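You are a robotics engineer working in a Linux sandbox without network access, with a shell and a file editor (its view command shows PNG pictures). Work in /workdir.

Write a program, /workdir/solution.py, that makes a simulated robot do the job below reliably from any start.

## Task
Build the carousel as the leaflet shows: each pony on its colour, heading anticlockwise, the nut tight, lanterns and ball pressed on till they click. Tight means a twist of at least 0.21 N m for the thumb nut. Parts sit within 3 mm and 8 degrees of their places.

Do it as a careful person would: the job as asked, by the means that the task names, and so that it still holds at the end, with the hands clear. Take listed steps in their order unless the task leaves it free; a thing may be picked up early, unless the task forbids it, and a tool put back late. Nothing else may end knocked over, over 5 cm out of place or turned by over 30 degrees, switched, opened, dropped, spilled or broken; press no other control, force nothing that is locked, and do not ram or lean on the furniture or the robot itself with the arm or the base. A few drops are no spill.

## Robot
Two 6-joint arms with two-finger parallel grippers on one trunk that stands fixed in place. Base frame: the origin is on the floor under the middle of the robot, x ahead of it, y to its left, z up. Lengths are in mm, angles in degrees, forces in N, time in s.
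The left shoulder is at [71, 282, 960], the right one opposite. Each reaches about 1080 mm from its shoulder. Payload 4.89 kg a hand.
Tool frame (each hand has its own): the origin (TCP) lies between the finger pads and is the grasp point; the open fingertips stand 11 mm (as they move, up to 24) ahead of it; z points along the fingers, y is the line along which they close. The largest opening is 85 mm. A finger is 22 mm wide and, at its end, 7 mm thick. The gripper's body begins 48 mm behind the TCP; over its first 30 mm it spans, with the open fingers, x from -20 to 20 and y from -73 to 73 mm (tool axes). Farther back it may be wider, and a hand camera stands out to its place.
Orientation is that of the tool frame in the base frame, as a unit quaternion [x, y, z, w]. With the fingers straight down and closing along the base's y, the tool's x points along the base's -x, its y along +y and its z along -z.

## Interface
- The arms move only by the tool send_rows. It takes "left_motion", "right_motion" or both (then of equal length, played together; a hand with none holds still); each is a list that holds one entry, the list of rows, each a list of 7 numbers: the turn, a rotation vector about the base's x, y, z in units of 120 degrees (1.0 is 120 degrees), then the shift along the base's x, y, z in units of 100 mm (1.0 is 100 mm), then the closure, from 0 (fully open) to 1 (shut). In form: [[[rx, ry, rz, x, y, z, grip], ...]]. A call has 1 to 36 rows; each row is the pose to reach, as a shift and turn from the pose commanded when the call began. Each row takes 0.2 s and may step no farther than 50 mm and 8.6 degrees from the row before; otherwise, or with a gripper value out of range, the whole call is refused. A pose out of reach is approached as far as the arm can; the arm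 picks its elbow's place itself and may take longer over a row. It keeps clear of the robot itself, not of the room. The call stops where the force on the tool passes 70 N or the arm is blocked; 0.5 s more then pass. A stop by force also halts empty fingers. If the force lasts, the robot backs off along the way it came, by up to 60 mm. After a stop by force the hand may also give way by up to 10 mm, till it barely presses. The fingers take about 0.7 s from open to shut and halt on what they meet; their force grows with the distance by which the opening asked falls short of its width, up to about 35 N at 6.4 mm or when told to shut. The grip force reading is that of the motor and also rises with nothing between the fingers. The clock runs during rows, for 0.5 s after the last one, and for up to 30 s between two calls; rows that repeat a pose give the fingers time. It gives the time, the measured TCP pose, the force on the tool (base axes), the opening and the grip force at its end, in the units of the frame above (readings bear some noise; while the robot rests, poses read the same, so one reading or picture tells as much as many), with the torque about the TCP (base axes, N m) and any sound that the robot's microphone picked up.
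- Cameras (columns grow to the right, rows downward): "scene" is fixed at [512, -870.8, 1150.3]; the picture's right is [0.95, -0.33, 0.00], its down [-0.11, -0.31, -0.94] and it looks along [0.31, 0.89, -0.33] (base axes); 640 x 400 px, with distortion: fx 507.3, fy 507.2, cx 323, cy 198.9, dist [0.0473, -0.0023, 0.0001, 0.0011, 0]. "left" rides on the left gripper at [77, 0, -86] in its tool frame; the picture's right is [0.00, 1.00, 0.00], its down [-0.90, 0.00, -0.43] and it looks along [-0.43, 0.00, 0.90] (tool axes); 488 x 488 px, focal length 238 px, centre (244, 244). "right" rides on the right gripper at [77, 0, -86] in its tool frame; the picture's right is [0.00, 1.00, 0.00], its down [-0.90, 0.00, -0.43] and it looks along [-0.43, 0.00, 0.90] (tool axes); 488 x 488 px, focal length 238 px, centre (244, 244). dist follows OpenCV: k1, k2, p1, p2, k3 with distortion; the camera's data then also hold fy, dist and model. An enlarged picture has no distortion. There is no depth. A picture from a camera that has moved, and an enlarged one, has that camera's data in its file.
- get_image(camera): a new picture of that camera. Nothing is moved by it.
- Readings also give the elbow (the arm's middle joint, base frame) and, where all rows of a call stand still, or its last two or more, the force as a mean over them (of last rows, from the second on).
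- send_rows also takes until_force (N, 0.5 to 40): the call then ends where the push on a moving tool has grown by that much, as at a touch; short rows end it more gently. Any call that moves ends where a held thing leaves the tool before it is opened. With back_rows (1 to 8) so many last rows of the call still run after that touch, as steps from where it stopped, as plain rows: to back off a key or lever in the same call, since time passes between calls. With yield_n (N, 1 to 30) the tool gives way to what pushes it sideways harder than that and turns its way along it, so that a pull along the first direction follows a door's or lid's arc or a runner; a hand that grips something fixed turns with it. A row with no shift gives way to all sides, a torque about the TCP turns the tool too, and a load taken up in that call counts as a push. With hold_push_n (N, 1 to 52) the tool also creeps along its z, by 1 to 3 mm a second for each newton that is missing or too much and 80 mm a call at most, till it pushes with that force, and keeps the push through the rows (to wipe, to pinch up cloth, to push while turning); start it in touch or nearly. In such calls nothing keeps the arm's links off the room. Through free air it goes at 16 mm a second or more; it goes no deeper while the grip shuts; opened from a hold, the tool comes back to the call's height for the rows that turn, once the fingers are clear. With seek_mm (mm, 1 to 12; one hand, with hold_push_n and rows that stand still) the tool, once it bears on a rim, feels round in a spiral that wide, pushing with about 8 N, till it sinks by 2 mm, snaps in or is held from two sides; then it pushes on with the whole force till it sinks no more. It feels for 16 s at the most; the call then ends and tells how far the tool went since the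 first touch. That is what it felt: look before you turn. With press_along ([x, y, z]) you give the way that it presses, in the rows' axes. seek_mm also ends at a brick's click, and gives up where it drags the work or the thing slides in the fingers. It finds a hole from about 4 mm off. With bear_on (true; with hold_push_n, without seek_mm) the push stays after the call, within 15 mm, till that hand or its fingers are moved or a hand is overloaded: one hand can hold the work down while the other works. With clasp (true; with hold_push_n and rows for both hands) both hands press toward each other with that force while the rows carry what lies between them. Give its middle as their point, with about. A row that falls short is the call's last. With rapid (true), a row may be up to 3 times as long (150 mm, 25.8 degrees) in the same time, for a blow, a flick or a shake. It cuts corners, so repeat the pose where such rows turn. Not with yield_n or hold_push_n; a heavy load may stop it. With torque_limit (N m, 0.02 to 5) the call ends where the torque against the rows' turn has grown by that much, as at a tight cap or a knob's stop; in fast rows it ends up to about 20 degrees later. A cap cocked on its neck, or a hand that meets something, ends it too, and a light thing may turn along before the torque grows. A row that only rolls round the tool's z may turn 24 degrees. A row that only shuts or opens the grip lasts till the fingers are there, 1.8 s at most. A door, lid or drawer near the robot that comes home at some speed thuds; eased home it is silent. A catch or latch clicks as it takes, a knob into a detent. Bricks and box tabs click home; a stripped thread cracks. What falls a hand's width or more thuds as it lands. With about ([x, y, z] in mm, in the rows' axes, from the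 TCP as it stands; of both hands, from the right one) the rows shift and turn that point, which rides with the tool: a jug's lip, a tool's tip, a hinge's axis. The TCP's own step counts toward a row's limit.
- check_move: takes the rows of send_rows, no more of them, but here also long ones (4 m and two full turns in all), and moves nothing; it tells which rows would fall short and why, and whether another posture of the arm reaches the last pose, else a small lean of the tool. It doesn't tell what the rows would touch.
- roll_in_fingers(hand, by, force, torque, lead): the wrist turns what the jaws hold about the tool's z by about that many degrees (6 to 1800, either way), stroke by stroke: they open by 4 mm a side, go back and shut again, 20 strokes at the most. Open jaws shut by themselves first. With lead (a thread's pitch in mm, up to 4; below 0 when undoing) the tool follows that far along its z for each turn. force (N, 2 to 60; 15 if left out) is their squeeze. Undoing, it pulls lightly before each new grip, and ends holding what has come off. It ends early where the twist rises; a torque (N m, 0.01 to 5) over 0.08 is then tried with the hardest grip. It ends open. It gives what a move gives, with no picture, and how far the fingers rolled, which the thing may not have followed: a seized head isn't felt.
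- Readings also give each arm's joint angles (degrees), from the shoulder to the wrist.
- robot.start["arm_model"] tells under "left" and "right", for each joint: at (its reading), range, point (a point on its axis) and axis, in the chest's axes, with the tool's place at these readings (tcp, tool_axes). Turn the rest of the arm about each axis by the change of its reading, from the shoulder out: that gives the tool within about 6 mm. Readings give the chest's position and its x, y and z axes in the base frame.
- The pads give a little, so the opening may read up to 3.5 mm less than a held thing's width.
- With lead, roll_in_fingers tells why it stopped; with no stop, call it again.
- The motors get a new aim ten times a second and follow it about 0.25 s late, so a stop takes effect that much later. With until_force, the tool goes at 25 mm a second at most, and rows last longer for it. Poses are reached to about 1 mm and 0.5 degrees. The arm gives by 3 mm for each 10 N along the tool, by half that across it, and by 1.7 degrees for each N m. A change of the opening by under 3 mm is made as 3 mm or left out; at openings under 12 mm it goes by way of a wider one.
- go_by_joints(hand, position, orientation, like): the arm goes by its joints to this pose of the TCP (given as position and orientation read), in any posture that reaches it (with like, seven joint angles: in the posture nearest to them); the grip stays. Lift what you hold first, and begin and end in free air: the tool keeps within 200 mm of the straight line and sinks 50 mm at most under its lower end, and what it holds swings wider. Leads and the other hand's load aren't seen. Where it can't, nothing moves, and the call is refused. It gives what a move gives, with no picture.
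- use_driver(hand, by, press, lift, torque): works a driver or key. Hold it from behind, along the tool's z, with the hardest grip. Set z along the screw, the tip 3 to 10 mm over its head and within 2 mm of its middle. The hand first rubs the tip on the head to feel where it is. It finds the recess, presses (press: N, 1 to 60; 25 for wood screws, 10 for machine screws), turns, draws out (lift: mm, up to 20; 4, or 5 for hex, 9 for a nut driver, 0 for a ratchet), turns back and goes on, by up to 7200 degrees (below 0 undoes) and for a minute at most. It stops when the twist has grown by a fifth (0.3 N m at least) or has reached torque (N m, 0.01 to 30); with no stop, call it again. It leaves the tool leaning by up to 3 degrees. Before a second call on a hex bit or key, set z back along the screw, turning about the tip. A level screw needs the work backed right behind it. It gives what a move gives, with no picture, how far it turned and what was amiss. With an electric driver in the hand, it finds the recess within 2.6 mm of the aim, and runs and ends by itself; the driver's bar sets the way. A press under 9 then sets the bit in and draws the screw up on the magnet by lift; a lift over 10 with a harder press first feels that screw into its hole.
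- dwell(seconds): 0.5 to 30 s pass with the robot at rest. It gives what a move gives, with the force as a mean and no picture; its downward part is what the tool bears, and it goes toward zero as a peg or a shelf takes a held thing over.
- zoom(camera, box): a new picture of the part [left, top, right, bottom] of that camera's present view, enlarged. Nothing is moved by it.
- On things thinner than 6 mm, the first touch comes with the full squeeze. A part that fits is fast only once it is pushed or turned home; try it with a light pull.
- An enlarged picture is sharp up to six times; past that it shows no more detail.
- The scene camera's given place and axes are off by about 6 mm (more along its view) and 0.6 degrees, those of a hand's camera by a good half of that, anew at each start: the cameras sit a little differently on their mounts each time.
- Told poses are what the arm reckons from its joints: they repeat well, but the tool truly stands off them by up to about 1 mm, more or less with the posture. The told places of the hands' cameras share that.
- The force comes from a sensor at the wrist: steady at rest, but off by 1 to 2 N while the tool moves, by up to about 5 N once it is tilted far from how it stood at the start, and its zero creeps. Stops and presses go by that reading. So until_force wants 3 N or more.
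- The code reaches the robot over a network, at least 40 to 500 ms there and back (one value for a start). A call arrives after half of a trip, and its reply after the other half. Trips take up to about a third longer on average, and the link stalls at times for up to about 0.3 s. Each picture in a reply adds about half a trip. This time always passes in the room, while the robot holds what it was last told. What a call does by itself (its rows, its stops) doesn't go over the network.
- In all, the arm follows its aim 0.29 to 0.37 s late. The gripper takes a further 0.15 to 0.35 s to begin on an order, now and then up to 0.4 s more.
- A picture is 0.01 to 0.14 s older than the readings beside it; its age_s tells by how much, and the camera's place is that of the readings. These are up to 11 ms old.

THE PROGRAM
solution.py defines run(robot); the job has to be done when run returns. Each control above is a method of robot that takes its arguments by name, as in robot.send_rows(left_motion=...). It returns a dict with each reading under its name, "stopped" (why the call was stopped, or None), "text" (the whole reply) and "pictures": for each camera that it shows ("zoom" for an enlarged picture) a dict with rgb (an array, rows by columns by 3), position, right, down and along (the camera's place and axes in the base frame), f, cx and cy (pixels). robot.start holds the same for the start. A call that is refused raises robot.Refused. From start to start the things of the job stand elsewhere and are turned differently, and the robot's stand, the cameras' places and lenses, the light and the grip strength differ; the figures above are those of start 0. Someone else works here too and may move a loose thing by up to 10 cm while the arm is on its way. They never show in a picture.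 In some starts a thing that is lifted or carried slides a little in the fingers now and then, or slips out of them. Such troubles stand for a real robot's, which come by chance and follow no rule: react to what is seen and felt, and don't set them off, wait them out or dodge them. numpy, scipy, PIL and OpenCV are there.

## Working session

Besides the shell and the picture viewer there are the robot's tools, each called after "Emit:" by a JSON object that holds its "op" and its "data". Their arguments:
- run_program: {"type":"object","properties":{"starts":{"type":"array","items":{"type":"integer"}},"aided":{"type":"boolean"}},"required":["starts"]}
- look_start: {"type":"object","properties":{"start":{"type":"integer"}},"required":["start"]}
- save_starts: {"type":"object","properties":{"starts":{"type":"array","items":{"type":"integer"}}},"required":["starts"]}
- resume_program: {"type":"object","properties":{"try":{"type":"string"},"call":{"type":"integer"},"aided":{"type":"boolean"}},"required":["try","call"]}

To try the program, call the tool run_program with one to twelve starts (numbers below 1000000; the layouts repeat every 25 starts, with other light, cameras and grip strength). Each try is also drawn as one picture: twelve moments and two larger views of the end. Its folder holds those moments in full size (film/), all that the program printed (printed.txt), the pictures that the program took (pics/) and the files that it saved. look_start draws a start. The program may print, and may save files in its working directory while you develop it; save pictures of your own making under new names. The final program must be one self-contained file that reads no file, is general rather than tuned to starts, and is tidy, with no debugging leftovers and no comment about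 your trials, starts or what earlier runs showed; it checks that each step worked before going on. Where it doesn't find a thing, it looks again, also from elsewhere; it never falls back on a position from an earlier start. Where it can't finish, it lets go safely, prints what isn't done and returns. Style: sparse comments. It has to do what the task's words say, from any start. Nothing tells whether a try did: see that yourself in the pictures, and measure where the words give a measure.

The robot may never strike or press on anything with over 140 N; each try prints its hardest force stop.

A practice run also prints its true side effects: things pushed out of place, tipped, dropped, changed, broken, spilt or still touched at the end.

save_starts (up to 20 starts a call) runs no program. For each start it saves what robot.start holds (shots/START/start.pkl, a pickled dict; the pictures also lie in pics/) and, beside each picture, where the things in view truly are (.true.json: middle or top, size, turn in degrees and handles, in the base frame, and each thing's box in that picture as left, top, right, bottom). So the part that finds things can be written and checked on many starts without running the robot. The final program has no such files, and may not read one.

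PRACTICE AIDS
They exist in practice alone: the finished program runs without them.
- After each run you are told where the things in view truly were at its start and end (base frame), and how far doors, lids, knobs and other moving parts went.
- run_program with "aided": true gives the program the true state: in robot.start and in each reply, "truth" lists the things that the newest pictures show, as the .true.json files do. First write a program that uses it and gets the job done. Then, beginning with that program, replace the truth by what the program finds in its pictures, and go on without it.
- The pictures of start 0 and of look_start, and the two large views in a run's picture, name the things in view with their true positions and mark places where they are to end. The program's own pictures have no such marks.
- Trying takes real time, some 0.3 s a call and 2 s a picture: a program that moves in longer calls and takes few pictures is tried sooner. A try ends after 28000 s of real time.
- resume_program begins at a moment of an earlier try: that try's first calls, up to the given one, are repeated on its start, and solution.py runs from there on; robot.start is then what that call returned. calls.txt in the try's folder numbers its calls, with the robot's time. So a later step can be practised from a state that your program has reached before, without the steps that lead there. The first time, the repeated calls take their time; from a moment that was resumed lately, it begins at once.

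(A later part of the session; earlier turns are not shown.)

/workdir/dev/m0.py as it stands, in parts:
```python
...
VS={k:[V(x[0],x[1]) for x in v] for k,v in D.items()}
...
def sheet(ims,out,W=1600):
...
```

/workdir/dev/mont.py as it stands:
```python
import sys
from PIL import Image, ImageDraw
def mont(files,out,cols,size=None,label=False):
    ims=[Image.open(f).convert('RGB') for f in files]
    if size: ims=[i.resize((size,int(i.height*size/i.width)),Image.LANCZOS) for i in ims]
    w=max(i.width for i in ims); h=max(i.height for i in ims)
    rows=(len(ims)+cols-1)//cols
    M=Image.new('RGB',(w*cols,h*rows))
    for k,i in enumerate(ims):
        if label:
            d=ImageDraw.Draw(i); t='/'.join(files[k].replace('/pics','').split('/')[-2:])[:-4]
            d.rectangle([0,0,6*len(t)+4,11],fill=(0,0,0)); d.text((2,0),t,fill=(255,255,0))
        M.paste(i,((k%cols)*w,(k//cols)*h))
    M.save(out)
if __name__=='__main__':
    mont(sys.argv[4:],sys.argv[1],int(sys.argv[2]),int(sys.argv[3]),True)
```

```bash
cd /workdir && cat dev/k0.py && cat dev/m0.py && cat solution.py && cat tab2.py && ls dev runs
```

```text
import numpy as np, time, cv2
from scipy.spatial.transform import Rotation as Rot
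from scipy.optimize import least_squares
UP = np.array([0., 0., 1.])
DOWN = np.diag([-1., 1., -1.])
def unit(v):
    v = np.asarray(v, float)
    return v / np.maximum(np.linalg.norm(v, axis=-1, keepdims=True), 1e-12)
def turn(axis, deg): return Rot.from_rotvec(unit(axis) * np.radians(deg)).as_matrix()
def rz(a): return turn([0,0,1],a)
def ry(a): return turn([0,1,0],a)
def rx(a): return turn([1,0,0],a)
def pose(R, p):
    T = np.eye(4); T[:3, :3] = R; T[:3, 3] = p
    return T
def lean(tilt, toward, roll=0):
    """tool z tilted by tilt toward azimuth"""
    a=np.radians(toward)
    return turn([np.sin(a),-np.cos(a),0],tilt)@rz(roll)@DOWN
MOUNT=pose(np.array([[0,1,0],[-0.9025,0,-0.4307],[-0.4307,0,0.9025]]).T,[77,0,-86])
def ik(T, side):
    s = 1. if side=='left' else -1.
    x,y,z,p=T[...,:3,0],T[...,:3,1],T[...,:3,2],T[...,:3,3]
    W=p-242*z-np.array([60,420*s,960.])
    r=np.hypot(W[...,0],W[...,1])
    phi=np.arctan2(W[...,1],W[...,0])+s*np.arcsin(np.clip(134/r,-1,1))
    u=np.stack([np.cos(phi),np.sin(phi),0*phi],-1); n=np.stack([-np.sin(phi),np.cos(phi),0*phi],-1)
    q6=np.arccos(np.clip(-s*(z*n).sum(-1),-1,1))
    al=np.arctan2(-(z*u).sum(-1),-z[...,2])  # pitch: 0 down, + toward robot
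    a=(W*u).sum(-1)-100*np.cos(al); b=W[...,2]+100*np.sin(al)
    d=np.hypot(a,b)
    q4=np.arccos(np.clip((d*d-425**2-392**2)/(2*425*392),-1,1))
    q2=np.arctan2(a,b)-np.arctan2(392*np.sin(q4),425+392*np.cos(q4))
    q5=q2+q4-al
    e=u*np.cos(al)[...,None]-UP*np.sin(al)[...,None]
    q7=s*np.arctan2(-(y*e).sum(-1),-(x*e).sum(-1))
    return np.degrees(np.stack([-s*phi,q2,q4,q5,q6,q7],-1)),d
class Arm:
    def __init__(s,robot,h):
        s.r=robot; s.h=h; s.g=0.; s.upd(robot.start); s.cmd=s.T.copy(); s.verbose=True
    def upd(s,r):
        s.last=r
        s.p=np.array(r[s.h+'_position']); s.R=Rot.from_quat(r[s.h+'_orientation']).as_matrix(); s.T=pose(s.R,s.p)
        s.w=r[s.h+'_width']; s.f=np.array(r[s.h+'_contact_force']); s.q=r[s.h+'_joint angles']; s.tq=np.array(r[s.h+'_wrist_torque'])
    def rows(s,rows,tag='',**kw):
        r=s.r.send_rows(**{s.h+'_motion':[[[float(x) for x in q] for q in rows]]},**kw)
        s.upd(r)
        extra=[l for l in r['text'].split('\n') if not l.startswith(('stopped','t:','left_','right_','chest','left joints','right joints'))]
        if s.verbose: print(s.h[0],tag,'t',r['t'],'at',s.p,'f',s.f,'tq',s.tq,'w',s.w,'gf',r[s.h+'_grasp_force'],'|',(r['stopped'] or '')[:75],*extra)
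        return r
    def move(s,p=None,R=None,g=None,step=40,hold=0,**kw):
        p0,R0=s.cmd[:3,3],s.cmd[:3,:3]
        p=p0 if p is None else np.array(p,float); R=R0 if R is None else R
        if g is not None: s.g=g
        d=p-p0; rv=Rot.from_matrix(R@R0.T).as_rotvec(degrees=True)
        n=int(max(1,np.ceil(np.linalg.norm(d)/step),np.ceil(np.linalg.norm(rv)/8)))
        rows=[[*(rv*k/n/120),*(d*k/n/100),s.g] for k in list(range(1,n+1))+[n]*hold]
        r=s.rows(rows,'to %s'%p.round(1),**kw)
        s.cmd=pose(R,p)
        if r['stopped'] or kw or np.linalg.norm(s.p-p)>5: s.cmd=s.T.copy()
        return r
    def grip(s,g): return s.move(g=g)
    def cam(s): return s.cmd@MOUNT
    def zoom(s,P,mm):
        C=s.cam(); d=C[:3,:3].T@(np.array(P)-C[:3,3]); u=244+237.6*d[:2]/d[2]; h=int(min(244,max(41,mm/d[2]*237.6/2)))
        u=np.clip(np.round(u),h,488-h)
        return s.r.zoom(camera=s.h,box=[int(u[0]-h),int(u[1]-h),int(u[0]+h),int(u[1]+h)])['pictures']['zoom']
    def look(s,P,R,dist,mm,ray=(-0.35,0,0.94)):
        p=np.array(P)-R@(MOUNT[:3,3]+unit(ray)*dist)
        q,d=ik(pose(R,p),s.h)
        if d>812: print('too far',d); return
        s.move(p,R,hold=1)
        return s.zoom(P,mm)
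import sys,pickle; sys.path.insert(0,'/workdir/dev')
from k0 import *
from PIL import Image,ImageDraw
def se3(v): return pose(Rot.from_rotvec(np.radians(v[3:])).as_matrix(),v[:3])
class V:
    def __init__(s,h,c):
        s.h=h; s.rgb=c['rgb']; s.img=cv2.GaussianBlur(c['rgb'].astype(np.float32),(0,0),0.7)
        s.C=pose(Rot.from_matrix(np.array([c['right'],c['down'],c['along']]).T).as_matrix(),c['position']); s.f=c['f']; s.c=np.array([c['cx'],c['cy']])
    def cam(s,K): return s.C@se3(K[s.h])
    def proj(s,P,K):
        C=s.cam(K); d=(np.asarray(P,float)-C[:3,3])@C[:3,:3]
        return s.c+s.f*d[...,:2]/d[...,2:]
    def plane(s,u,K,P0,n):
        C=s.cam(K); u=np.asarray(u,float); d=np.concatenate([(u-s.c)/s.f,np.ones(u.shape[:-1]+(1,))],-1)@C[:3,:3].T
        return C[:3,3]+d*(((P0-C[:3,3])@n)/(d@n))[...,None]
def edges(v,p,n,L):
    t=np.arange(-L,L+.01,0.5); tg=n[:,::-1]*[1,-1]
    S=0
    for k in (-1.5,0,1.5):
        q=(p[:,None]+n[:,None]*t[None,:,None]+k*tg[:,None]).astype(np.float32)
        S=S+cv2.remap(v.img,q[...,0],q[...,1],cv2.INTER_LINEAR,borderMode=cv2.BORDER_REPLICATE)/3
    G=np.linalg.norm(S[:,2:]-S[:,:-2],axis=2); t=t[1:-1]
    i=np.clip(G.argmax(1),1,len(t)-2); r=np.arange(len(p))
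    a,b,c=G[r,i-1],G[r,i],G[r,i+1]
    off=t[i]+0.5*np.clip(0.5*(a-c)/np.minimum(a-2*b+c,-1e-6),-1,1)
    ok=(b>6)&(p>3).all(1)&(p<484).all(1)&(S.max(2).min(1)>35)
    return p+n*off[:,None],ok
D=pickle.load(open('/workdir/runs/007_start1/geo.pkl','rb'))
VS={k:[V(x[0],x[1]) for x in v] for k,v in D.items()}
def axes(T,side):
    s = 1. if side=='left' else -1.
    q,_=ik(T,side); q=np.radians(q); phi=-s*q[0]
    u=np.array([np.cos(phi),np.sin(phi),0]); n=np.array([-np.sin(phi),np.cos(phi),0])
    B=np.array([60,420*s,960.]); E=B+425*(np.sin(q[1])*u+np.cos(q[1])*UP); F=E+392*(np.sin(q[1]+q[2])*u+np.cos(q[1]+q[2])*UP)
    W=T[:3,3]-242*T[:3,2]; e=unit(W-(F-134*s*n))
    return [(B,UP),(B,n),(E,n),(F,n),(W,e)],[unit(E-B),unit(F-E),n,e]
K={'left':np.array([0.61,1.,-4.88,-0.12,0.55,-0.6]),'right':np.array([-2.04,-3.2,0.06,0.13,-0.06,-0.24])}
def rect(v,P0,ex,ey,lo,hi,ppm,grid=10,name=''):
    xs=np.arange(lo[0],hi[0],1/ppm); ys=np.arange(hi[1],lo[1],-1/ppm)
    P=np.array(P0,float)+xs[None,:,None]*np.array(ex,float)+ys[:,None,None]*np.array(ey,float)
    u=v.proj(P,K).astype(np.float32)
    im=cv2.remap(v.rgb,u[...,0],u[...,1],cv2.INTER_CUBIC)
    im=(255*(im/255.)**0.75).astype(np.uint8)
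    im=Image.fromarray(im); d=ImageDraw.Draw(im,'RGBA')
    for x in range(int(np.ceil(lo[0]/grid))*grid,int(hi[0]),grid):
        d.line([((x-lo[0])*ppm,0),((x-lo[0])*ppm,im.height)],fill=(0,255,255,70)); d.text(((x-lo[0])*ppm+1,0),str(x),fill=(255,255,255))
    for y in range(int(np.ceil(lo[1]/grid))*grid,int(hi[1]),grid):
        d.line([(0,(hi[1]-y)*ppm),(im.width,(hi[1]-y)*ppm)],fill=(0,255,255,70)); d.text((0,(hi[1]-y)*ppm),str(y),fill=(255,255,255))
    d.text((20,im.height-12),name,fill=(255,255,0))
    return im
def sheet(ims,out,W=1600):
    x=y=h=0; pos=[]
    for i in ims:
        if x+i.width>W: x=0;y+=h;h=0
        pos.append((x,y)); x+=i.width; h=max(h,i.height)
    M=Image.new('RGB',(W,y+h))
    for i,p in zip(ims,pos): M.paste(i,p)
    M.save(out)
import numpy as np, time, cv2
from scipy.spatial.transform import Rotation as Rot
from scipy.optimize import least_squares
UP = np.array([0., 0., 1.])
DOWN = np.diag([-1., 1., -1.])
def unit(v):
    v = np.asarray(v, float)
    return v / np.maximum(np.linalg.norm(v, axis=-1, keepdims=True), 1e-12)
def turn(axis, deg): return Rot.from_rotvec(unit(axis) * np.radians(deg)).as_matrix()
def rz(a): return turn([0,0,1],a)
def ry(a): return turn([0,1,0],a)
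def rx(a): return turn([1,0,0],a)
def pose(R, p):
    T = np.eye(4); T[:3, :3] = R; T[:3, 3] = p
    return T
def lean(tilt, toward, roll=0):
    """tool z tilted by tilt toward azimuth"""
    a=np.radians(toward)
    return turn([np.sin(a),-np.cos(a),0],tilt)@rz(roll)@DOWN
MOUNT=pose(np.array([[0,1,0],[-0.9025,0,-0.4307],[-0.4307,0,0.9025]]).T,[77,0,-86])
def ik(T, side):
    s = 1. if side=='left' else -1.
    x,y,z,p=T[...,:3,0],T[...,:3,1],T[...,:3,2],T[...,:3,3]
    W=p-242*z-np.array([60,420*s,960.])
    r=np.hypot(W[...,0],W[...,1])
    phi=np.arctan2(W[...,1],W[...,0])+s*np.arcsin(np.clip(134/r,-1,1))
    u=np.stack([np.cos(phi),np.sin(phi),0*phi],-1); n=np.stack([-np.sin(phi),np.cos(phi),0*phi],-1)
    q6=np.arccos(np.clip(-s*(z*n).sum(-1),-1,1))
    al=np.arctan2(-(z*u).sum(-1),-z[...,2])  # pitch: 0 down, + toward robot
    a=(W*u).sum(-1)-100*np.cos(al); b=W[...,2]+100*np.sin(al)
    d=np.hypot(a,b)
    q4=np.arccos(np.clip((d*d-425**2-392**2)/(2*425*392),-1,1))
    q2=np.arctan2(a,b)-np.arctan2(392*np.sin(q4),425+392*np.cos(q4))
    q5=q2+q4-al
    e=u*np.cos(al)[...,None]-UP*np.sin(al)[...,None]
    q7=s*np.arctan2(-(y*e).sum(-1),-(x*e).sum(-1))
    return np.degrees(np.stack([-s*phi,q2,q4,q5,q6,q7],-1)),d
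class Arm:
    def __init__(s,robot,h):
        s.r=robot; s.h=h; s.g=0.; s.upd(robot.start); s.cmd=s.T.copy(); s.verbose=True
    def upd(s,r):
        s.last=r
        s.p=np.array(r[s.h+'_position']); s.R=Rot.from_quat(r[s.h+'_orientation']).as_matrix(); s.T=pose(s.R,s.p)
        s.w=r[s.h+'_width']; s.f=np.array(r[s.h+'_contact_force']); s.q=r[s.h+'_joint angles']; s.tq=np.array(r[s.h+'_wrist_torque'])
    def rows(s,rows,tag='',**kw):
        r=s.r.send_rows(**{s.h+'_motion':[[[float(x) for x in q] for q in rows]]},**kw)
        s.upd(r)
        extra=[l for l in r['text'].split('\n') if not l.startswith(('stopped','t:','left_','right_','chest','left joints','right joints'))]
        if s.verbose: print(s.h[0],tag,'t',r['t'],'at',s.p,'f',s.f,'tq',s.tq,'w',s.w,'gf',r[s.h+'_grasp_force'],'|',(r['stopped'] or '')[:75],*extra)
        return r
    def move(s,p=None,R=None,g=None,step=40,hold=0,**kw):
        p0,R0=s.cmd[:3,3],s.cmd[:3,:3]
        p=p0 if p is None else np.array(p,float); R=R0 if R is None else R
        if g is not None: s.g=g
        d=p-p0; rv=Rot.from_matrix(R@R0.T).as_rotvec(degrees=True)
        n=int(max(1,np.ceil(np.linalg.norm(d)/step),np.ceil(np.linalg.norm(rv)/8)))
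        rows=[[*(rv*k/n/120),*(d*k/n/100),s.g] for k in list(range(1,n+1))+[n]*hold]
        r=s.rows(rows,'to %s'%p.round(1),**kw)
        s.cmd=pose(R,p)
        if r['stopped'] or kw or np.linalg.norm(s.p-p)>5: s.cmd=s.T.copy()
        return r
    def grip(s,g): return s.move(g=g)
    def cam(s): return s.cmd@MOUNT
    def zoom(s,P,mm):
        C=s.cam(); d=C[:3,:3].T@(np.array(P)-C[:3,3]); u=244+237.6*d[:2]/d[2]; h=int(min(244,max(41,mm/d[2]*237.6/2)))
        u=np.clip(np.round(u),h,488-h)
        return s.r.zoom(camera=s.h,box=[int(u[0]-h),int(u[1]-h),int(u[0]+h),int(u[1]+h)])['pictures']['zoom']
    def look(s,P,R,dist,mm,ray=(-0.35,0,0.94)):
        p=np.array(P)-R@(MOUNT[:3,3]+unit(ray)*dist)
        q,d=ik(pose(R,p),s.h)
        if d>812: print('too far',d); return
        s.move(p,R,hold=1)
        return s.zoom(P,mm)
import pickle
def run(robot):
    L=Arm(robot,'left'); Rr=Arm(robot,'right'); L.verbose=Rr.verbose=False
    D={'truth':robot.start['truth']}
    def keep(n,A,c):
        if c is not None: D.setdefault(n,[]).append((A.h,c,A.w))
    def wide(A):
        im=np.zeros((976,976,3),np.uint8)
        for x in (0,1):
            for y in (0,1):
                c=robot.zoom(camera=A.h,box=[244*x,244*y,244*x+244,244*y+244])['pictures']['zoom']
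                im[488*y:488*y+488,488*x:488*x+488]=c['rgb']
                if x==0 and y==0: c0=dict(c)
        c0['rgb']=im
        return c0
    t=[t for t in robot.start['truth'] if 'deck' in t['name']][0]
    deck=np.array([*t['centre'][:2],777.]); yaw=t['yaw']+90
    for A,s in ((L,1),(Rr,-1)):
        A.move([560,s*200,1080],lean(20,0),hold=2)
        keep('over',A,robot.get_image(camera=A.h)['pictures'][A.h])
    for A,s in ((L,1),(Rr,-1)):
        B=Rr if s>0 else L
        B.move([480,-s*420,1050],DOWN)
        az=np.degrees(np.arctan2(deck[1]-420*s,deck[0]-60))
        for tilt,tw,roll,dist in [(15,az,az,390),(22,az,az+75,400),(22,az,az-75,400),(35,az-s*35,az-s*35,380)]:
            R=lean(tilt,tw,roll); p=deck-R@(MOUNT[:3,3]+unit([-.35,0,.94])*dist)
            if ik(pose(R,p),A.h)[1]>812: print('far'); continue
            A.move(p,R,hold=2); keep('deck',A,A.zoom(deck,230))
        for u,v,roll in [(-150,130,0),(-170,420,0),(-20,330,0)]:
            c=deck+rz(yaw)@[u,s*v,320]
            for tilt in range(0,40,4):
                az=np.degrees(np.arctan2(c[1]-420*s,c[0]-60))
                R=lean(tilt,az,yaw); p=c-R@MOUNT[:3,3]
                if ik(pose(R,p),A.h)[1]<808: break
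            else: print('far',u,v); continue
            A.move(p,R,hold=2); keep('wide',A,wide(A))
    pickle.dump(D,open('data.pkl','wb'))
import json,glob,pickle,sys
for s in map(int,sys.argv[1:]):
    seen={}
    for c in ['scene','left','right']:
        for t in json.load(open(f'shots/{s}/pics/000_{c}.true.json'))['things']:
            seen[(t['name'],tuple(t.get('centre',t.get('top',[]))))]=t
    d=pickle.load(open(f'shots/{s}/start.pkl','rb'))
    out=[]
    for k in sorted(seen):
        t=seen[k]
        if 'pony' in t['name'] and 'yellow' not in t['name']: continue
        n=t['name'].replace(' column drum','D').replace('toy lantern','L').replace('canopy collar','col').replace('carousel ','').replace('striped ','').replace('yellow pony','yp')
        c=t['centre']
        out.append(f"{n}({c[0]:.0f},{c[1]:.0f},{c[2]:.0f}"+(f" y{t['yaw']:.0f}" if n in('L','deck','yp') or t['tilt'] else '')+(f" T{t['tilt']}" if (t['tilt'] and not(n=='L' and t['tilt'] in(89,90,91))) else '')+")")
    print(s,' '.join(out))
dev:
K1.pkl
base0.py
k0.py
m0.py
mont.py

runs:
002_start1
004_start1
005_start1
006_start1
007_start1
008_start1
009_start1
010_start100
010_start104
010_start106
010_start109
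011_start105
011_start107
011_start110
011_start113
011_start116
011_start119
011_start122
011_start124
```

View /workdir/start0/pics/000_scene.png

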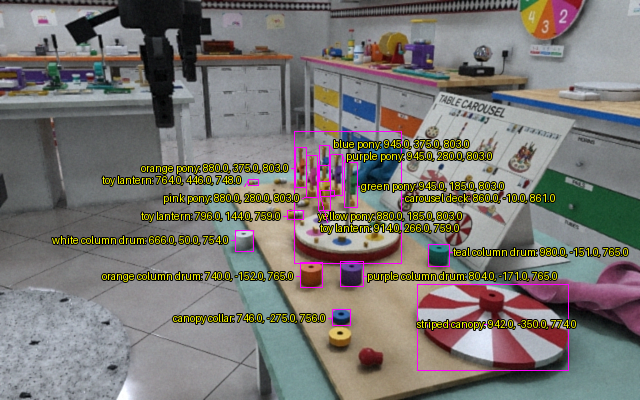

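```bash
cd /workdir && python3 tab2.py $(seq 0 24) && python3 - <<'E'
import pickle,numpy as np,cv2
D=pickle.load(open('runs/011_start105/data.pkl','rb'))
ims=[cv2.resize(x[1]['rgb'],(650,650),interpolation=cv2.INTER_AREA) for x in D['wide']]
while len(ims)<6: ims.append(np.zeros_like(ims[0]))
M=np.vstack([np.hstack(ims[:3]),np.hstack(ims[3:6])])
cv2.imwrite('/tmp/a.png',M[...,::-1])
E
```

```text
0 col(746,-275,756) deck(860,-10,861 y-90) orangeD(740,-152,765) purpleD(804,-171,765) canopy(942,-350,774) tealD(980,-151,765) L(764,446,748 y-141) L(796,144,759 y-169) L(914,266,759 y177) whiteD(666,50,754) yp(880,185,803 y-90)
1 col(666,-329,756) deck(810,40,861 y-90) orangeD(660,-72,765) purpleD(660,25,765) canopy(853,-261,774) tealD(954,-6,760 y-180 T24) L(701,368,759 y41) L(750,209,759 y-74) L(770,394,759 y-59) whiteD(601,-95,754) yp(830,235,803 y-90)
2 col(683,-207,756) deck(814,41,861 y-89) orangeD(661,95,765) purpleD(884,-117,765) canopy(865,-345,774) tealD(831,-121,765) L(679,272,759 y27) L(767,486,748 y-21) L(778,213,759 y14) whiteD(668,-88,765) yp(830,236,803 y-89)
3 col(701,-310,756) deck(810,-60,861 y-90) orangeD(607,-163,754) purpleD(673,-54,765) canopy(867,-455,774) tealD(786,-219,765) L(750,406,748 y-65) L(797,135,759 y66) L(932,164,759 y-173) whiteD(720,-227,765) yp(830,135,803 y-90)
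4 col(684,-260,752 y90 T45) deck(860,-10,861 y-90) orangeD(706,-135,765) purpleD(894,-159,765) canopy(849,-400,774) tealD(656,39,757 y92 T90) L(757,221,759 y22) L(818,148,759 y-5) L(823,342,759 y55) whiteD(662,-70,754) yp(880,185,803 y-90)
5 col(703,-375,756) deck(810,-60,861 y-90) orangeD(679,83,765) purpleD(655,-172,765) canopy(874,-431,774) tealD(609,26,754) L(757,106,759 y-44) L(761,390,748 y68) L(902,380,753 y55 T125) whiteD(652,-116,765) yp(830,135,803 y-90)
6 col(701,-301,756) deck(810,-60,861 y-90) orangeD(626,30,760 y166 T24) purpleD(952,-203,761 y-74 T27) canopy(883,-454,774) tealD(628,-188,761 y61 T29) L(679,396,748 y85) L(776,139,759 y-66) L(786,285,759 y173) whiteD(624,-90,760 y52 T22) yp(830,135,803 y-90)
7 col(684,-109,756) deck(818,137,861 y-90) orangeD(714,-27,765) purpleD(904,-25,765) canopy(843,-249,774) tealD(612,10,757 y-89 T90) L(608,360,748 y23) L(779,297,759 y-38) L(941,384,759 y133) whiteD(652,237,765) yp(837,332,803 y-90)
8 col(660,-219,756) deck(810,40,861 y-90) orangeD(752,-122,765) purpleD(624,-117,760 y0 T22) canopy(872,-321,774) tealD(606,14,754) L(642,256,759 y117) L(700,432,759 y19) L(758,200,759 y-94) whiteD(629,-44,761 y92 T30) yp(830,235,803 y-90)
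9 col(862,-363,752 y-43 T40) deck(766,-25,861 y-44) orangeD(742,-259,760 y-30 T23) purpleD(943,-76,765) canopy(1048,-287,774) tealD(809,-223,765) L(427,216,759 y45) L(491,62,759 y40) L(581,70,768 y-44) whiteD(667,-151,765) yp(640,124,803 y-44)
10 col(623,-293,745) deck(810,40,861 y-90) orangeD(809,-108,765) purpleD(898,-103,765) canopy(861,-326,774) tealD(643,-17,765) L(788,240,759 y146) L(814,486,748 y-33) L(961,368,748 y-3) whiteD(600,-78,754) yp(830,235,803 y-90)
11 col(663,-266,756) deck(810,-10,861 y-90) orangeD(952,-181,760 y85 T27) purpleD(813,-159,765) canopy(879,-406,774) tealD(952,-112,760 y177 T26) L(704,308,759 y34) L(708,384,759 y65) L(825,132,759 y-57) whiteD(624,54,760 y-40 T21) yp(830,185,803 y-90)
12 col(675,-205,756) deck(810,40,861 y-90) orangeD(666,64,765) purpleD(625,-1,760 y63 T23) canopy(843,-340,774) tealD(879,-123,765) L(595,337,748 y-149) L(774,504,748 y-117) L(780,205,759 y-115) whiteD(650,-112,765) yp(830,235,803 y-90)
13 col(644,-336,756) deck(810,-60,861 y-90) orangeD(617,-201,754) purpleD(896,-222,765) canopy(857,-407,774) tealD(824,-222,765) L(761,101,759 y-65) L(790,153,759 y16) L(862,310,759 y-88) whiteD(619,-118,754) yp(830,135,803 y-90)
14 col(621,-397,745) deck(810,-60,861 y-90) orangeD(781,-206,765) purpleD(909,-205,765) canopy(844,-444,774) tealD(606,-17,754) L(654,292,759 y-82) L(780,252,759 y161) L(796,118,759 y-24) whiteD(647,-153,765) yp(830,135,803 y-90)
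15 col(664,-275,756) deck(810,-10,861 y-90) orangeD(822,-160,765) purpleD(919,-158,765) canopy(846,-394,774) tealD(605,-160,754) L(605,181,748 y15) L(729,337,759 y6) L(741,148,759 y30) whiteD(649,-45,765) yp(830,185,803 y-90)
16 col(728,-398,756) deck(810,-60,861 y-90) orangeD(630,-208,761 y74 T31) purpleD(954,-90,760 y175 T24) canopy(899,-444,774) tealD(780,-226,765) L(733,116,759 y-5) L(777,407,748 y35) L(861,179,759 y88) whiteD(626,-123,760 y-48 T24) yp(830,135,803 y-90)
17 col(634,-259,752 y62 T43) deck(810,-10,861 y-90) orangeD(628,30,760 y21 T28) purpleD(931,-159,765) canopy(825,-347,774) tealD(667,-30,765) L(680,389,759 y19) L(798,172,759 y-23) L(936,453,748 y19) whiteD(654,-95,765) yp(830,185,803 y-90)
18 col(701,-350,756) deck(815,-56,861 y-90) orangeD(630,-42,760 y-176 T24) purpleD(706,-212,765) canopy(889,-405,774) tealD(610,-151,757 y81 T90) L(604,304,748 y1) L(681,245,759 y-24) L(742,92,759 y71) whiteD(646,-102,765) yp(835,139,803 y-90)
19 col(744,-261,756) deck(875,-14,861 y-89) orangeD(733,-22,765) purpleD(794,-155,765) canopy(883,-357,774) tealD(892,-176,765) L(779,285,759 y-129) L(819,164,759 y-142) L(848,415,759 y116) whiteD(655,-4,754) yp(892,181,803 y-89)
20 col(675,-205,756) deck(810,40,861 y-90) orangeD(824,-109,765) purpleD(739,-101,765) canopy(896,-288,774) tealD(626,76,760 y-131 T24) L(663,454,759 y-79) L(791,201,759 y31) L(933,490,748 y-137) whiteD(651,-68,765) yp(830,235,803 y-90)
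21 col(675,-305,756) deck(810,-60,861 y-90) orangeD(752,-222,765) purpleD(927,-212,765) canopy(830,-380,774) tealD(647,-72,765) L(726,95,759 y41) L(729,327,759 y2) L(872,398,748 y-135) whiteD(650,-205,765) yp(830,135,803 y-90)
22 col(725,-255,756) deck(860,-10,861 y-90) orangeD(674,90,760 y-82 T22) purpleD(673,-37,759 y50 T21) canopy(880,-330,774) tealD(906,-153,765) L(813,179,759 y-82) L(976,246,759 y5) L(987,449,748 y-127) whiteD(803,-174,765) yp(880,185,803 y-90)
23 col(738,-200,756) deck(860,40,861 y-90) orangeD(706,-66,765) purpleD(1004,-11,760 y82 T24) canopy(913,-324,774) tealD(692,8,765) L(785,484,748 y16) L(863,184,759 y86) L(978,485,748 y1) whiteD(666,110,754) yp(880,235,803 y-90)
24 col(634,-357,752 y-79 T42) deck(810,-10,861 y-90) orangeD(953,-138,760 y94 T25) purpleD(625,-91,760 y94 T24) canopy(823,-389,774) tealD(622,-160,754) L(669,449,748 y45) L(721,323,759 y26) L(782,133,759 y-9) whiteD(652,92,765) yp(830,185,803 y-90)
```

View /tmp/a.png

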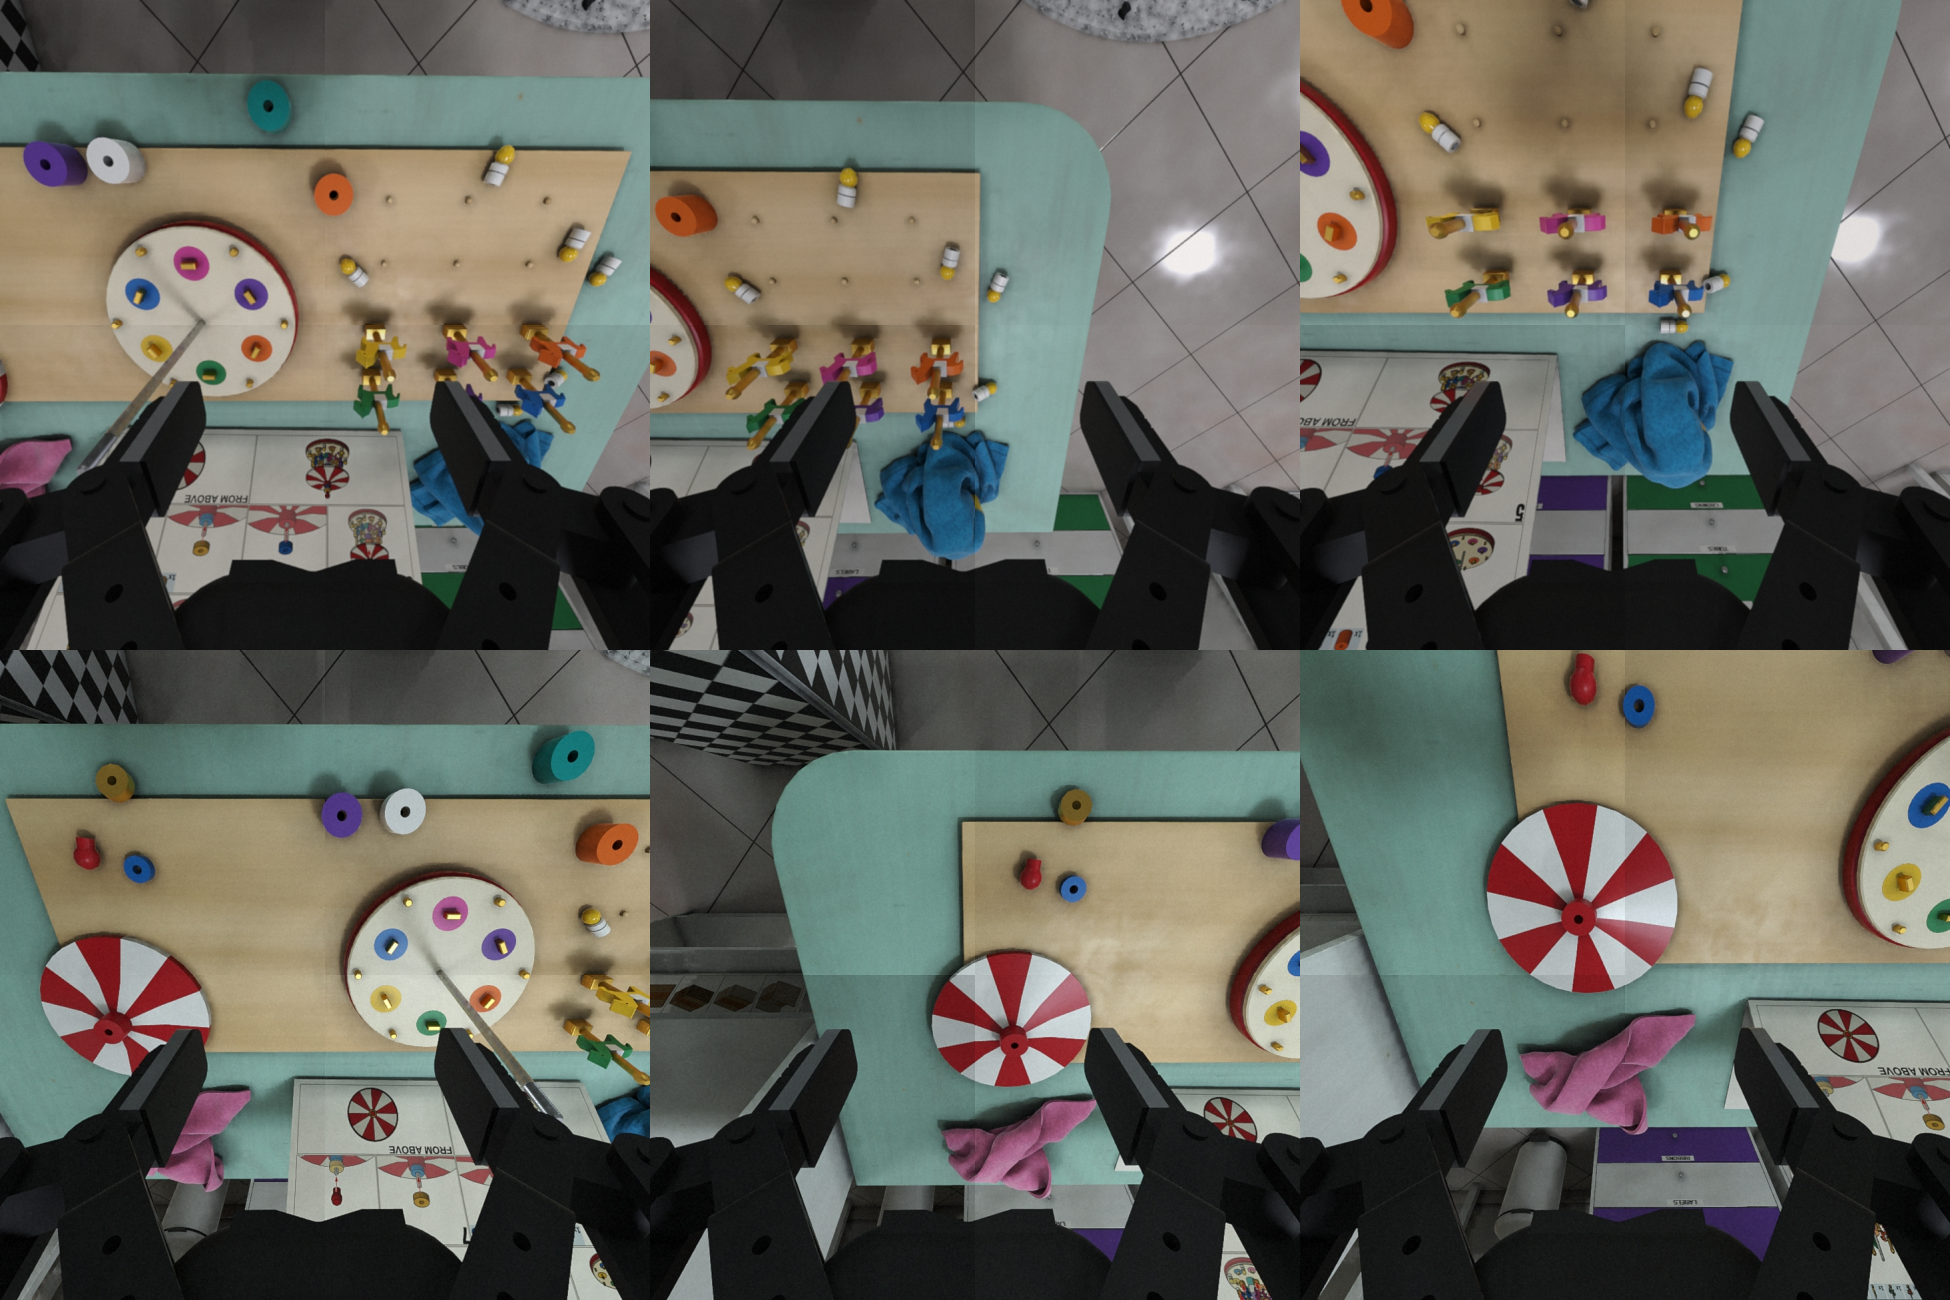

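```bash
cd /workdir && ls runs/009_start1 runs/009_start1/pics runs/008_start1/pics; cat runs/009_start1/printed.txt | cut -c1-220 | head -60; [ -f runs/009_start1/solution.py ] && sed -n '/^def run/,$p' runs/009_start1/solution.py
```

```text
runs/008_start1/pics:
000_left.json
000_left.png
000_right.json
000_right.png
000_scene.json
000_scene.png
005_zoom.json
005_zoom.png
008_zoom.json
008_zoom.png
013_zoom.json
013_zoom.png
014_right.json
014_right.png
058_zoom.json
058_zoom.png
063_zoom.json
063_zoom.png
067_zoom.json
067_zoom.png
079_zoom.json
079_zoom.png

runs/009_start1:
calls.txt
film
film.png
pics
printed.txt
solution.py

runs/009_start1/pics:
000_left.json
000_left.png
000_right.json
000_right.png
000_scene.json
000_scene.png
004_zoom.json
004_zoom.png
008_zoom.json
008_zoom.png
010_zoom.json
010_zoom.png
015_zoom.json
015_zoom.png
017_zoom.json
017_zoom.png
064_zoom.json
064_zoom.png
072_zoom.json
072_zoom.png
076_zoom.json
076_zoom.png
080_zoom.json
080_zoom.png
082_zoom.json
082_zoom.png
086_zoom.json
086_zoom.png
d 25.307523688304343
l to [600. 400. 950.] t 2.5 at [599.8 400.4 950.2] f [ 0.3 -0.6  0.4] tq [0.09 0.03 0.02] w 30.1 gf 0.1 | 
l to [651.5 425.  833.5] t 5.1 at [651.7 425.3 833.5] f [-0.6  0.8 -0.8] tq [-0.15 -0.14  0.04] w 30.1 gf 0.1 | 
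l to [688.6 382.3 776.9] t 9.1 at [688.4 382.1 776.5] f [-1.1  0.7  1. ] tq [-0.02 -0.09  0.07] w 30.1 gf 0.1 | 
l to [688.4 382.1 776.5] t 10.6 at [688.4 382.2 777. ] f [-1.2  0.6  1.5] tq [-0.06 -0.2   0.12] w 15.7 gf 44.0 | 
l to [688.4 382.1 816.5] t 11.7 at [688.9 382.9 816.9] f [-1.2  0.5 -0.2] tq [-0.06 -0.13  0.08] w 15.7 gf 44.2 | 
l to [650. 200. 900.] t 14.7 at [649.5 200.2 900.7] f [-0.1  0.   0.1] tq [-0.01 -0.01 -0.01] w 15.7 gf 43.8 | 
l to [714.8  94.9 861.9] t 17.9 at [714.3  94.8 861.9] f [-1.6  0.5 -0.1] tq [-0.06 -0.17  0.06] w 15.7 gf 43.7 | 
l to [714.8  94.9 825.9] t 19.0 at [714.8  95.  826.5] f [-1.1  0.3 -0.4] tq [-0.04 -0.14  0.06] w 15.7 gf 43.9 | 
r to [ 600. -100.  900.] t 21.9 at [600.1 -99.8 900. ] f [-0.3  1.1  1.4] tq [-0.21  0.03 -0.1 ] w 85.1 gf 0.1 | 
l to [714.8  94.9 811.9] t 24.3 at [714.5  94.8 824. ] f [-1.1  0.5 -0.1] tq [-0.05 -0.13  0.05] w 15.7 gf 43.5 | stopped in row 3 (left hand): the force on the tool changed by as much as w
   off (0, 0) rel [-0.3 -0.1  2.1]
l to [714.8  95.9 811.9] t 27.5 at [714.6  96.4 824. ] f [-0.9  0.3  0.1] tq [-0.06 -0.18  0.05] w 15.7 gf 44.3 | stopped in row 4 (left hand): the force on the tool changed by as much as w
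   off (0, 1) rel [-0.2  1.5  2.1]
l to [714.8  93.9 811.9] t 30.6 at [715.   93.9 823.9] f [-1.1  0.4  0. ] tq [-0.05 -0.15  0.06] w 15.7 gf 43.8 | stopped in row 3 (left hand): the force on the tool changed by as much as w
   off (0, -1) rel [ 0.2 -1.   2. ]
l to [715.8  94.9 811.9] t 33.9 at [716.3  95.2 823.7] f [-0.4  0.4  0.2] tq [-0.1  -0.19  0.02] w 15.7 gf 43.0 | stopped in row 4 (left hand): the force on the tool changed by as much as w
   off (1, 0) rel [1.5 0.3 1.8]
l to [713.8  94.9 811.9] t 37.0 at [713.6  94.4 823.8] f [-0.4  0.4  0.6] tq [-0.08 -0.14  0.02] w 15.7 gf 43.7 | stopped in row 3 (left hand): the force on the tool changed by as much as w
   off (-1, 0) rel [-1.2 -0.5  1.9]
l to [714.8  96.9 811.9] t 40.2 at [715.3  96.9 823.9] f [-1.   0.4  0.5] tq [-0.06 -0.14  0.04] w 15.7 gf 43.9 | stopped in row 4 (left hand): the force on the tool changed by as much as w
   off (0, 2) rel [0.5 2.  2. ]
l to [714.8  92.9 811.9] t 43.3 at [714.7  93.  824. ] f [-1.1  0.8  0.3] tq [-0.08 -0.13  0.03] w 15.7 gf 44.3 | stopped in row 3 (left hand): the force on the tool changed by as much as w
   off (0, -2) rel [-0.1 -1.9  2.1]
l to [716.8  94.9 811.9] t 46.5 at [717.1  94.8 823.8] f [-1.7  0.5  0.5] tq [-0.07 -0.21  0.08] w 15.7 gf 43.0 | stopped in row 4 (left hand): the force on the tool changed by as much as w
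   off (2, 0) rel [ 2.3 -0.1  1.9]
l to [712.8  94.9 811.9] t 49.7 at [712.2  95.3 823.9] f [-0.8  0.3  0.3] tq [-0.02 -0.14  0.06] w 15.7 gf 43.9 | stopped in row 4 (left hand): the force on the tool changed by as much as w
   off (-2, 0) rel [-2.6  0.4  2. ]
l to [714.8  94.9 824.9] t 51.6 at [714.7  94.4 824.8] f [-1.1  0.7  0.2] tq [-0.06 -0.09  0.03] w 15.7 gf 44.0 | 
l to [714.8  94.9 821.9] t 52.9 at [714.7  94.3 823.6] f [-2.   0.9  4.1] tq [-0.12 -0.22  0.03] w 15.7 gf 44.4 | 
l to [714.8  94.9 819.9] t 54.2 at [714.6  94.4 823.5] f [-2.3  1.3  8. ] tq [-0.15 -0.27  0.01] w 15.7 gf 44.1 | 
l to [714.8  94.9 817.9] t 55.4 at [714.4  94.4 823.4] f [-2.7  1.3 12. ] tq [-0.15 -0.31  0.02] w 15.7 gf 43.6 | 
l to [714.8  94.9 815.9] t 56.7 at [714.2  93.8 822.9] f [-5.7 -1.4 24.5] tq [-0.35 -0.41 -0.08] w 15.7 gf 43.4 | 
l to [714.8  94.9 813.9] t 58.0 at [714.1  93.  817.6] f [-6.6 -6.8 32. ] tq [-0.43 -0.46 -0.12] w 15.7 gf 43.8 | 
l to [714.8  94.9 811.9] t 59.2 at [714.2  93.2 816.3] f [-6.1 -6.1 33.3] tq [-0.45 -0.52 -0.14] w 15.1 gf 43.9 | 
l to [714.8  94.9 809.9] t 60.5 at [714.3  93.5 815.6] f [-6.7 -5.9 35.9] tq [-0.46 -0.57 -0.13] w 15.1 gf 43.8 | 
l to [714.8  94.9 807.9] t 61.8 at [714.1  95.5 805.4] f [-9.1 -4.  30.1] tq [-0.29 -0.55 -0.05] w 15.7 gf 43.7 | 
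l to [714.8  94.9 805.9] t 63.1 at [714.2  95.6 805.3] f [-9.4 -4.  34.4] tq [-0.34 -0.63 -0.07] w 15.7 gf 43.6 | 
l to [714.8  94.9 803.9] t 64.3 at [714.3  95.7 805.1] f [-12.1  -2.3  38.5] tq [-0.31 -0.7  -0.02] w 15.7 gf 43.9 | 
l to [714.8  94.9 812.9] t 65.7 at [714.6  95.7 805.3] f [-6.9 -5.  22.1] tq [-0.26 -0.44 -0.04] w 15.7 gf 43.5 | 
l to [714.8  94.9 814.9] t 67.0 at [715.3  96.1 806. ] f [-4.3 -0.7  5.2] tq [-0.17 -0.12 -0.04] w 15.7 gf 43.5 | 
l to [714.8  94.9 812.9] t 68.2 at [716.   95.2 811. ] f [-1.7  0.8 -0.3] tq [-0.12 -0.21  0.03] w 15.7 gf 43.5 | 
l to [714.8  94.9 812.9] t 69.5 at [716.   95.3 811. ] f [-1.6  0.5 -0.6] tq [-0.08 -0.22  0.07] w 30.4 gf 0.0 | 
l to [678.1 116.2 855.3] t 71.0 at [678.8 116.9 852.7] f [-1.   0.8 -0.1] tq [-0.09 -0.1   0.01] w 30.4 gf 0.0 | 
l to [ 550.  350. 1000.] t 73.3 at [551.2 350.7 998.3] f [-0.4 -0.2  0. ] tq [ 0.04 -0.07  0.  ] w 30.4 gf 0.0 | 
r to [ 650. -252.  900.] t 76.2 at [ 650.  -251.9  900.4] f [-0.3  0.5 -0.5] tq [-0.07 -0.05  0.02] w 50.4 gf 0.1 | 
r to [ 680. -252.  778.] t 82.0 at [ 679.9 -252.   778. ] f [-0.3 -0.1 -0.1] tq [ 0.01 -0.05  0.03] w 50.4 gf 0.1 | 
r to [ 679.9 -252.   778. ] t 83.5 at [ 679.8 -252.   777.9] f [-0.2  0.   0. ] tq [ 0.04 -0.04  0.02] w 30.1 gf 44.5 | 
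r to [ 680. -252.  830.] t 84.9 at [ 679.6 -252.   830.7] f [-0.1  0.1 -1.1] tq [-0.01 -0.01 -0.01] w 30.1 gf 44.1 | 
r to [ 600. -150. 1000.] t 86.8 at [ 600.  -149.6 1000.3] f [-0.1 -0.1 -1.3] tq [ 0.02 -0.03  0.01] w 30.1 gf 43.4 | 
l to [600.  80. 990.] t 90.5 at [601.7  80.7 988.3] f [-1.7  0.6 -1.4] tq [-0.17 -0.07  0.28] w 30.4 gf 0.1 | 
l to [ 550.  350. 1000.] t 94.1 at [551.4 350.7 998.4] f [0.1 0.4 0.3] tq [-0.06 -0.01  0.01] w 30.4 gf 0.0 | 
r to [ 810.   40. 1005.] t 96.7 at [ 806.1   36.6 1004.5] f [-0.1  0.  -0.6] tq [ 0.   -0.03  0.  ] w 30.1 gf 44.3 |  right hand out of reach, approached as far as the arm can: row 8 (row 8: joint 3 at its end (1 is at t
def run(robot):
    L=Arm(robot,'left'); A=Arm(robot,'right')
    a=rz(131)@[1,0,0]
    R=lean(45,-49,131); z=R[:,2]
    g=np.array([701,368,759.])+a*1   # 18 above base
    # lowest corner 1.5 above the board
    d=23.5+11-6.5*2**.5
    d=23.5-( (8-1.5)/0.7071-11)
    d=23.5+11-(8-1.5)/0.7071
    print('d',d)
    L.move([600,400,950],lean(0,0,70),G(30))
    L.move(g-z*(d+80),R); L.zoom(g,80)
    L.move(g-z*d,step=15,until_force=6); L.grip(1); L.zoom(g,60)
    L.move(L.cmd[:3,3]+[0,0,40],step=20); L.zoom(g+[0,0,40],60)
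    L.move([650,200,900],lean(0,0,60))
    R=lean(45,-30,-30); z=R[:,2]
    s=np.array([810-92*.866,40+46,777+9+18.])
    top=s-z*d
    L.move(top+[0,0,40],R); L.move(top+[0,0,4],hold=1); L.zoom(s-[0,0,12],60)
    A.move([600,-100,900],lean(45,60,60),hold=1); A.zoom(s-[0,0,12],60)
    for off in [(0,0),(0,1),(0,-1),(1,0),(-1,0),(0,2),(0,-2),(2,0),(-2,0)]:
        L.verbose=False
        L.move(top+[off[0],off[1],3],R,hold=1)
        L.verbose=True
        L.move(top+[off[0],off[1],-10],step=2,until_force=4)
        print('   off',off,'rel',(L.p-top).round(1))
        L.verbose=False
        L.move(L.p*[1,1,0]+[0,0,top[2]+4],step=8)
    L.verbose=True
    L.move(top+[0,0,3],R,hold=1)
    for k in range(0,-20,-2):
        L.move(top+[0,0,k],hold=2)
    A.zoom(s-[0,0,12],60)
    L.move(top+[0,0,-9],hold=2)
    L.move(top+[0,0,-7],hold=2)
    L.move(top+[0,0,-9],hold=2)
    L.grip(G(30)); L.move(L.cmd[:3,3]-z*60,step=20); L.zoom(s-[0,0,12],60)
    L.move([550,350,1000],DOWN)
    # nut
    A.move([650,-252,900],DOWN,G(50),hold=1); A.zoom([680,-252,760],70)
    A.move([680,-252,778],step=20,until_force=6); A.grip(1); A.zoom([680,-252,760],70)
    A.move([680,-252,830],step=20); A.zoom([680,-252,812],70)
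    A.move([600,-150,1000])
    L.move([600,80,990],lean(70,-90,-90),hold=1); L.zoom([600,-150,985],70)
    L.move([550,350,1000],DOWN)
    A.move([810,40,1005],hold=1)
```

```bash
cd /workdir && python3 dev/mont.py /tmp/a.png 5 380 runs/009_start1/pics/0{08,10,15,17,80,82,86}_zoom.png runs/008_start1/pics/0{08,13,63}_zoom.png && tail -5 runs/009_start1/printed.txt | cut -c1-300; python3 - <<'E'
import sys; sys.path.insert(0,'dev')
from m0 import *
for k in ('nut','ball','hub','canopy','collar','rodtop'): print(k,len(VS[k]),[(v.h,v.C[:3,3].round(0).tolist(),round(v.f)) for v in VS[k]])
ims=[Image.fromarray(v.rgb).resize((316,316)) for k in ('nut','ball','hub','canopy','rodtop') for v in VS[k]]
sheet(ims,'/tmp/b.png',1900)
E
```

```text
r to [ 680. -252.  830.] t 84.9 at [ 679.6 -252.   830.7] f [-0.1  0.1 -1.1] tq [-0.01 -0.01 -0.01] w 30.1 gf 44.1 | 
r to [ 600. -150. 1000.] t 86.8 at [ 600.  -149.6 1000.3] f [-0.1 -0.1 -1.3] tq [ 0.02 -0.03  0.01] w 30.1 gf 43.4 | 
l to [600.  80. 990.] t 90.5 at [601.7  80.7 988.3] f [-1.7  0.6 -1.4] tq [-0.17 -0.07  0.28] w 30.4 gf 0.1 | 
l to [ 550.  350. 1000.] t 94.1 at [551.4 350.7 998.4] f [0.1 0.4 0.3] tq [-0.06 -0.01  0.01] w 30.4 gf 0.0 | 
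r to [ 810.   40. 1005.] t 96.7 at [ 806.1   36.6 1004.5] f [-0.1  0.  -0.6] tq [ 0.   -0.03  0.  ] w 30.1 gf 44.3 |  right hand out of reach, approached as far as the arm can: row 8 (row 8: joint 3 at its end (1 is at the shoulder); short by 5.0 mm and 0.0 degrees)
nut 3 [('right', [601.0, -252.0, 972.0], 1414), ('right', [481.0, -252.0, 870.0], 1414), ('right', [592.0, -406.0, 903.0], 1414)]
ball 3 [('right', [535.0, -292.0, 966.0], 1414), ('right', [415.0, -292.0, 865.0], 1414), ('right', [527.0, -445.0, 897.0], 1414)]
hub 3 [('right', [753.0, -261.0, 1047.0], 1414), ('right', [601.0, -260.0, 918.0], 1414), ('right', [741.0, -454.0, 960.0], 1414)]
canopy 3 [('right', [753.0, -261.0, 1047.0], 617), ('right', [601.0, -260.0, 918.0], 617), ('right', [741.0, -454.0, 960.0], 617)]
collar 3 [('right', [586.0, -328.0, 972.0], 1414), ('right', [466.0, -329.0, 869.0], 1414), ('right', [578.0, -482.0, 903.0], 1414)]
rodtop 2 [('left', [514.0, 93.0, 988.0], 1414), ('left', [659.0, 300.0, 987.0], 1414)]
```

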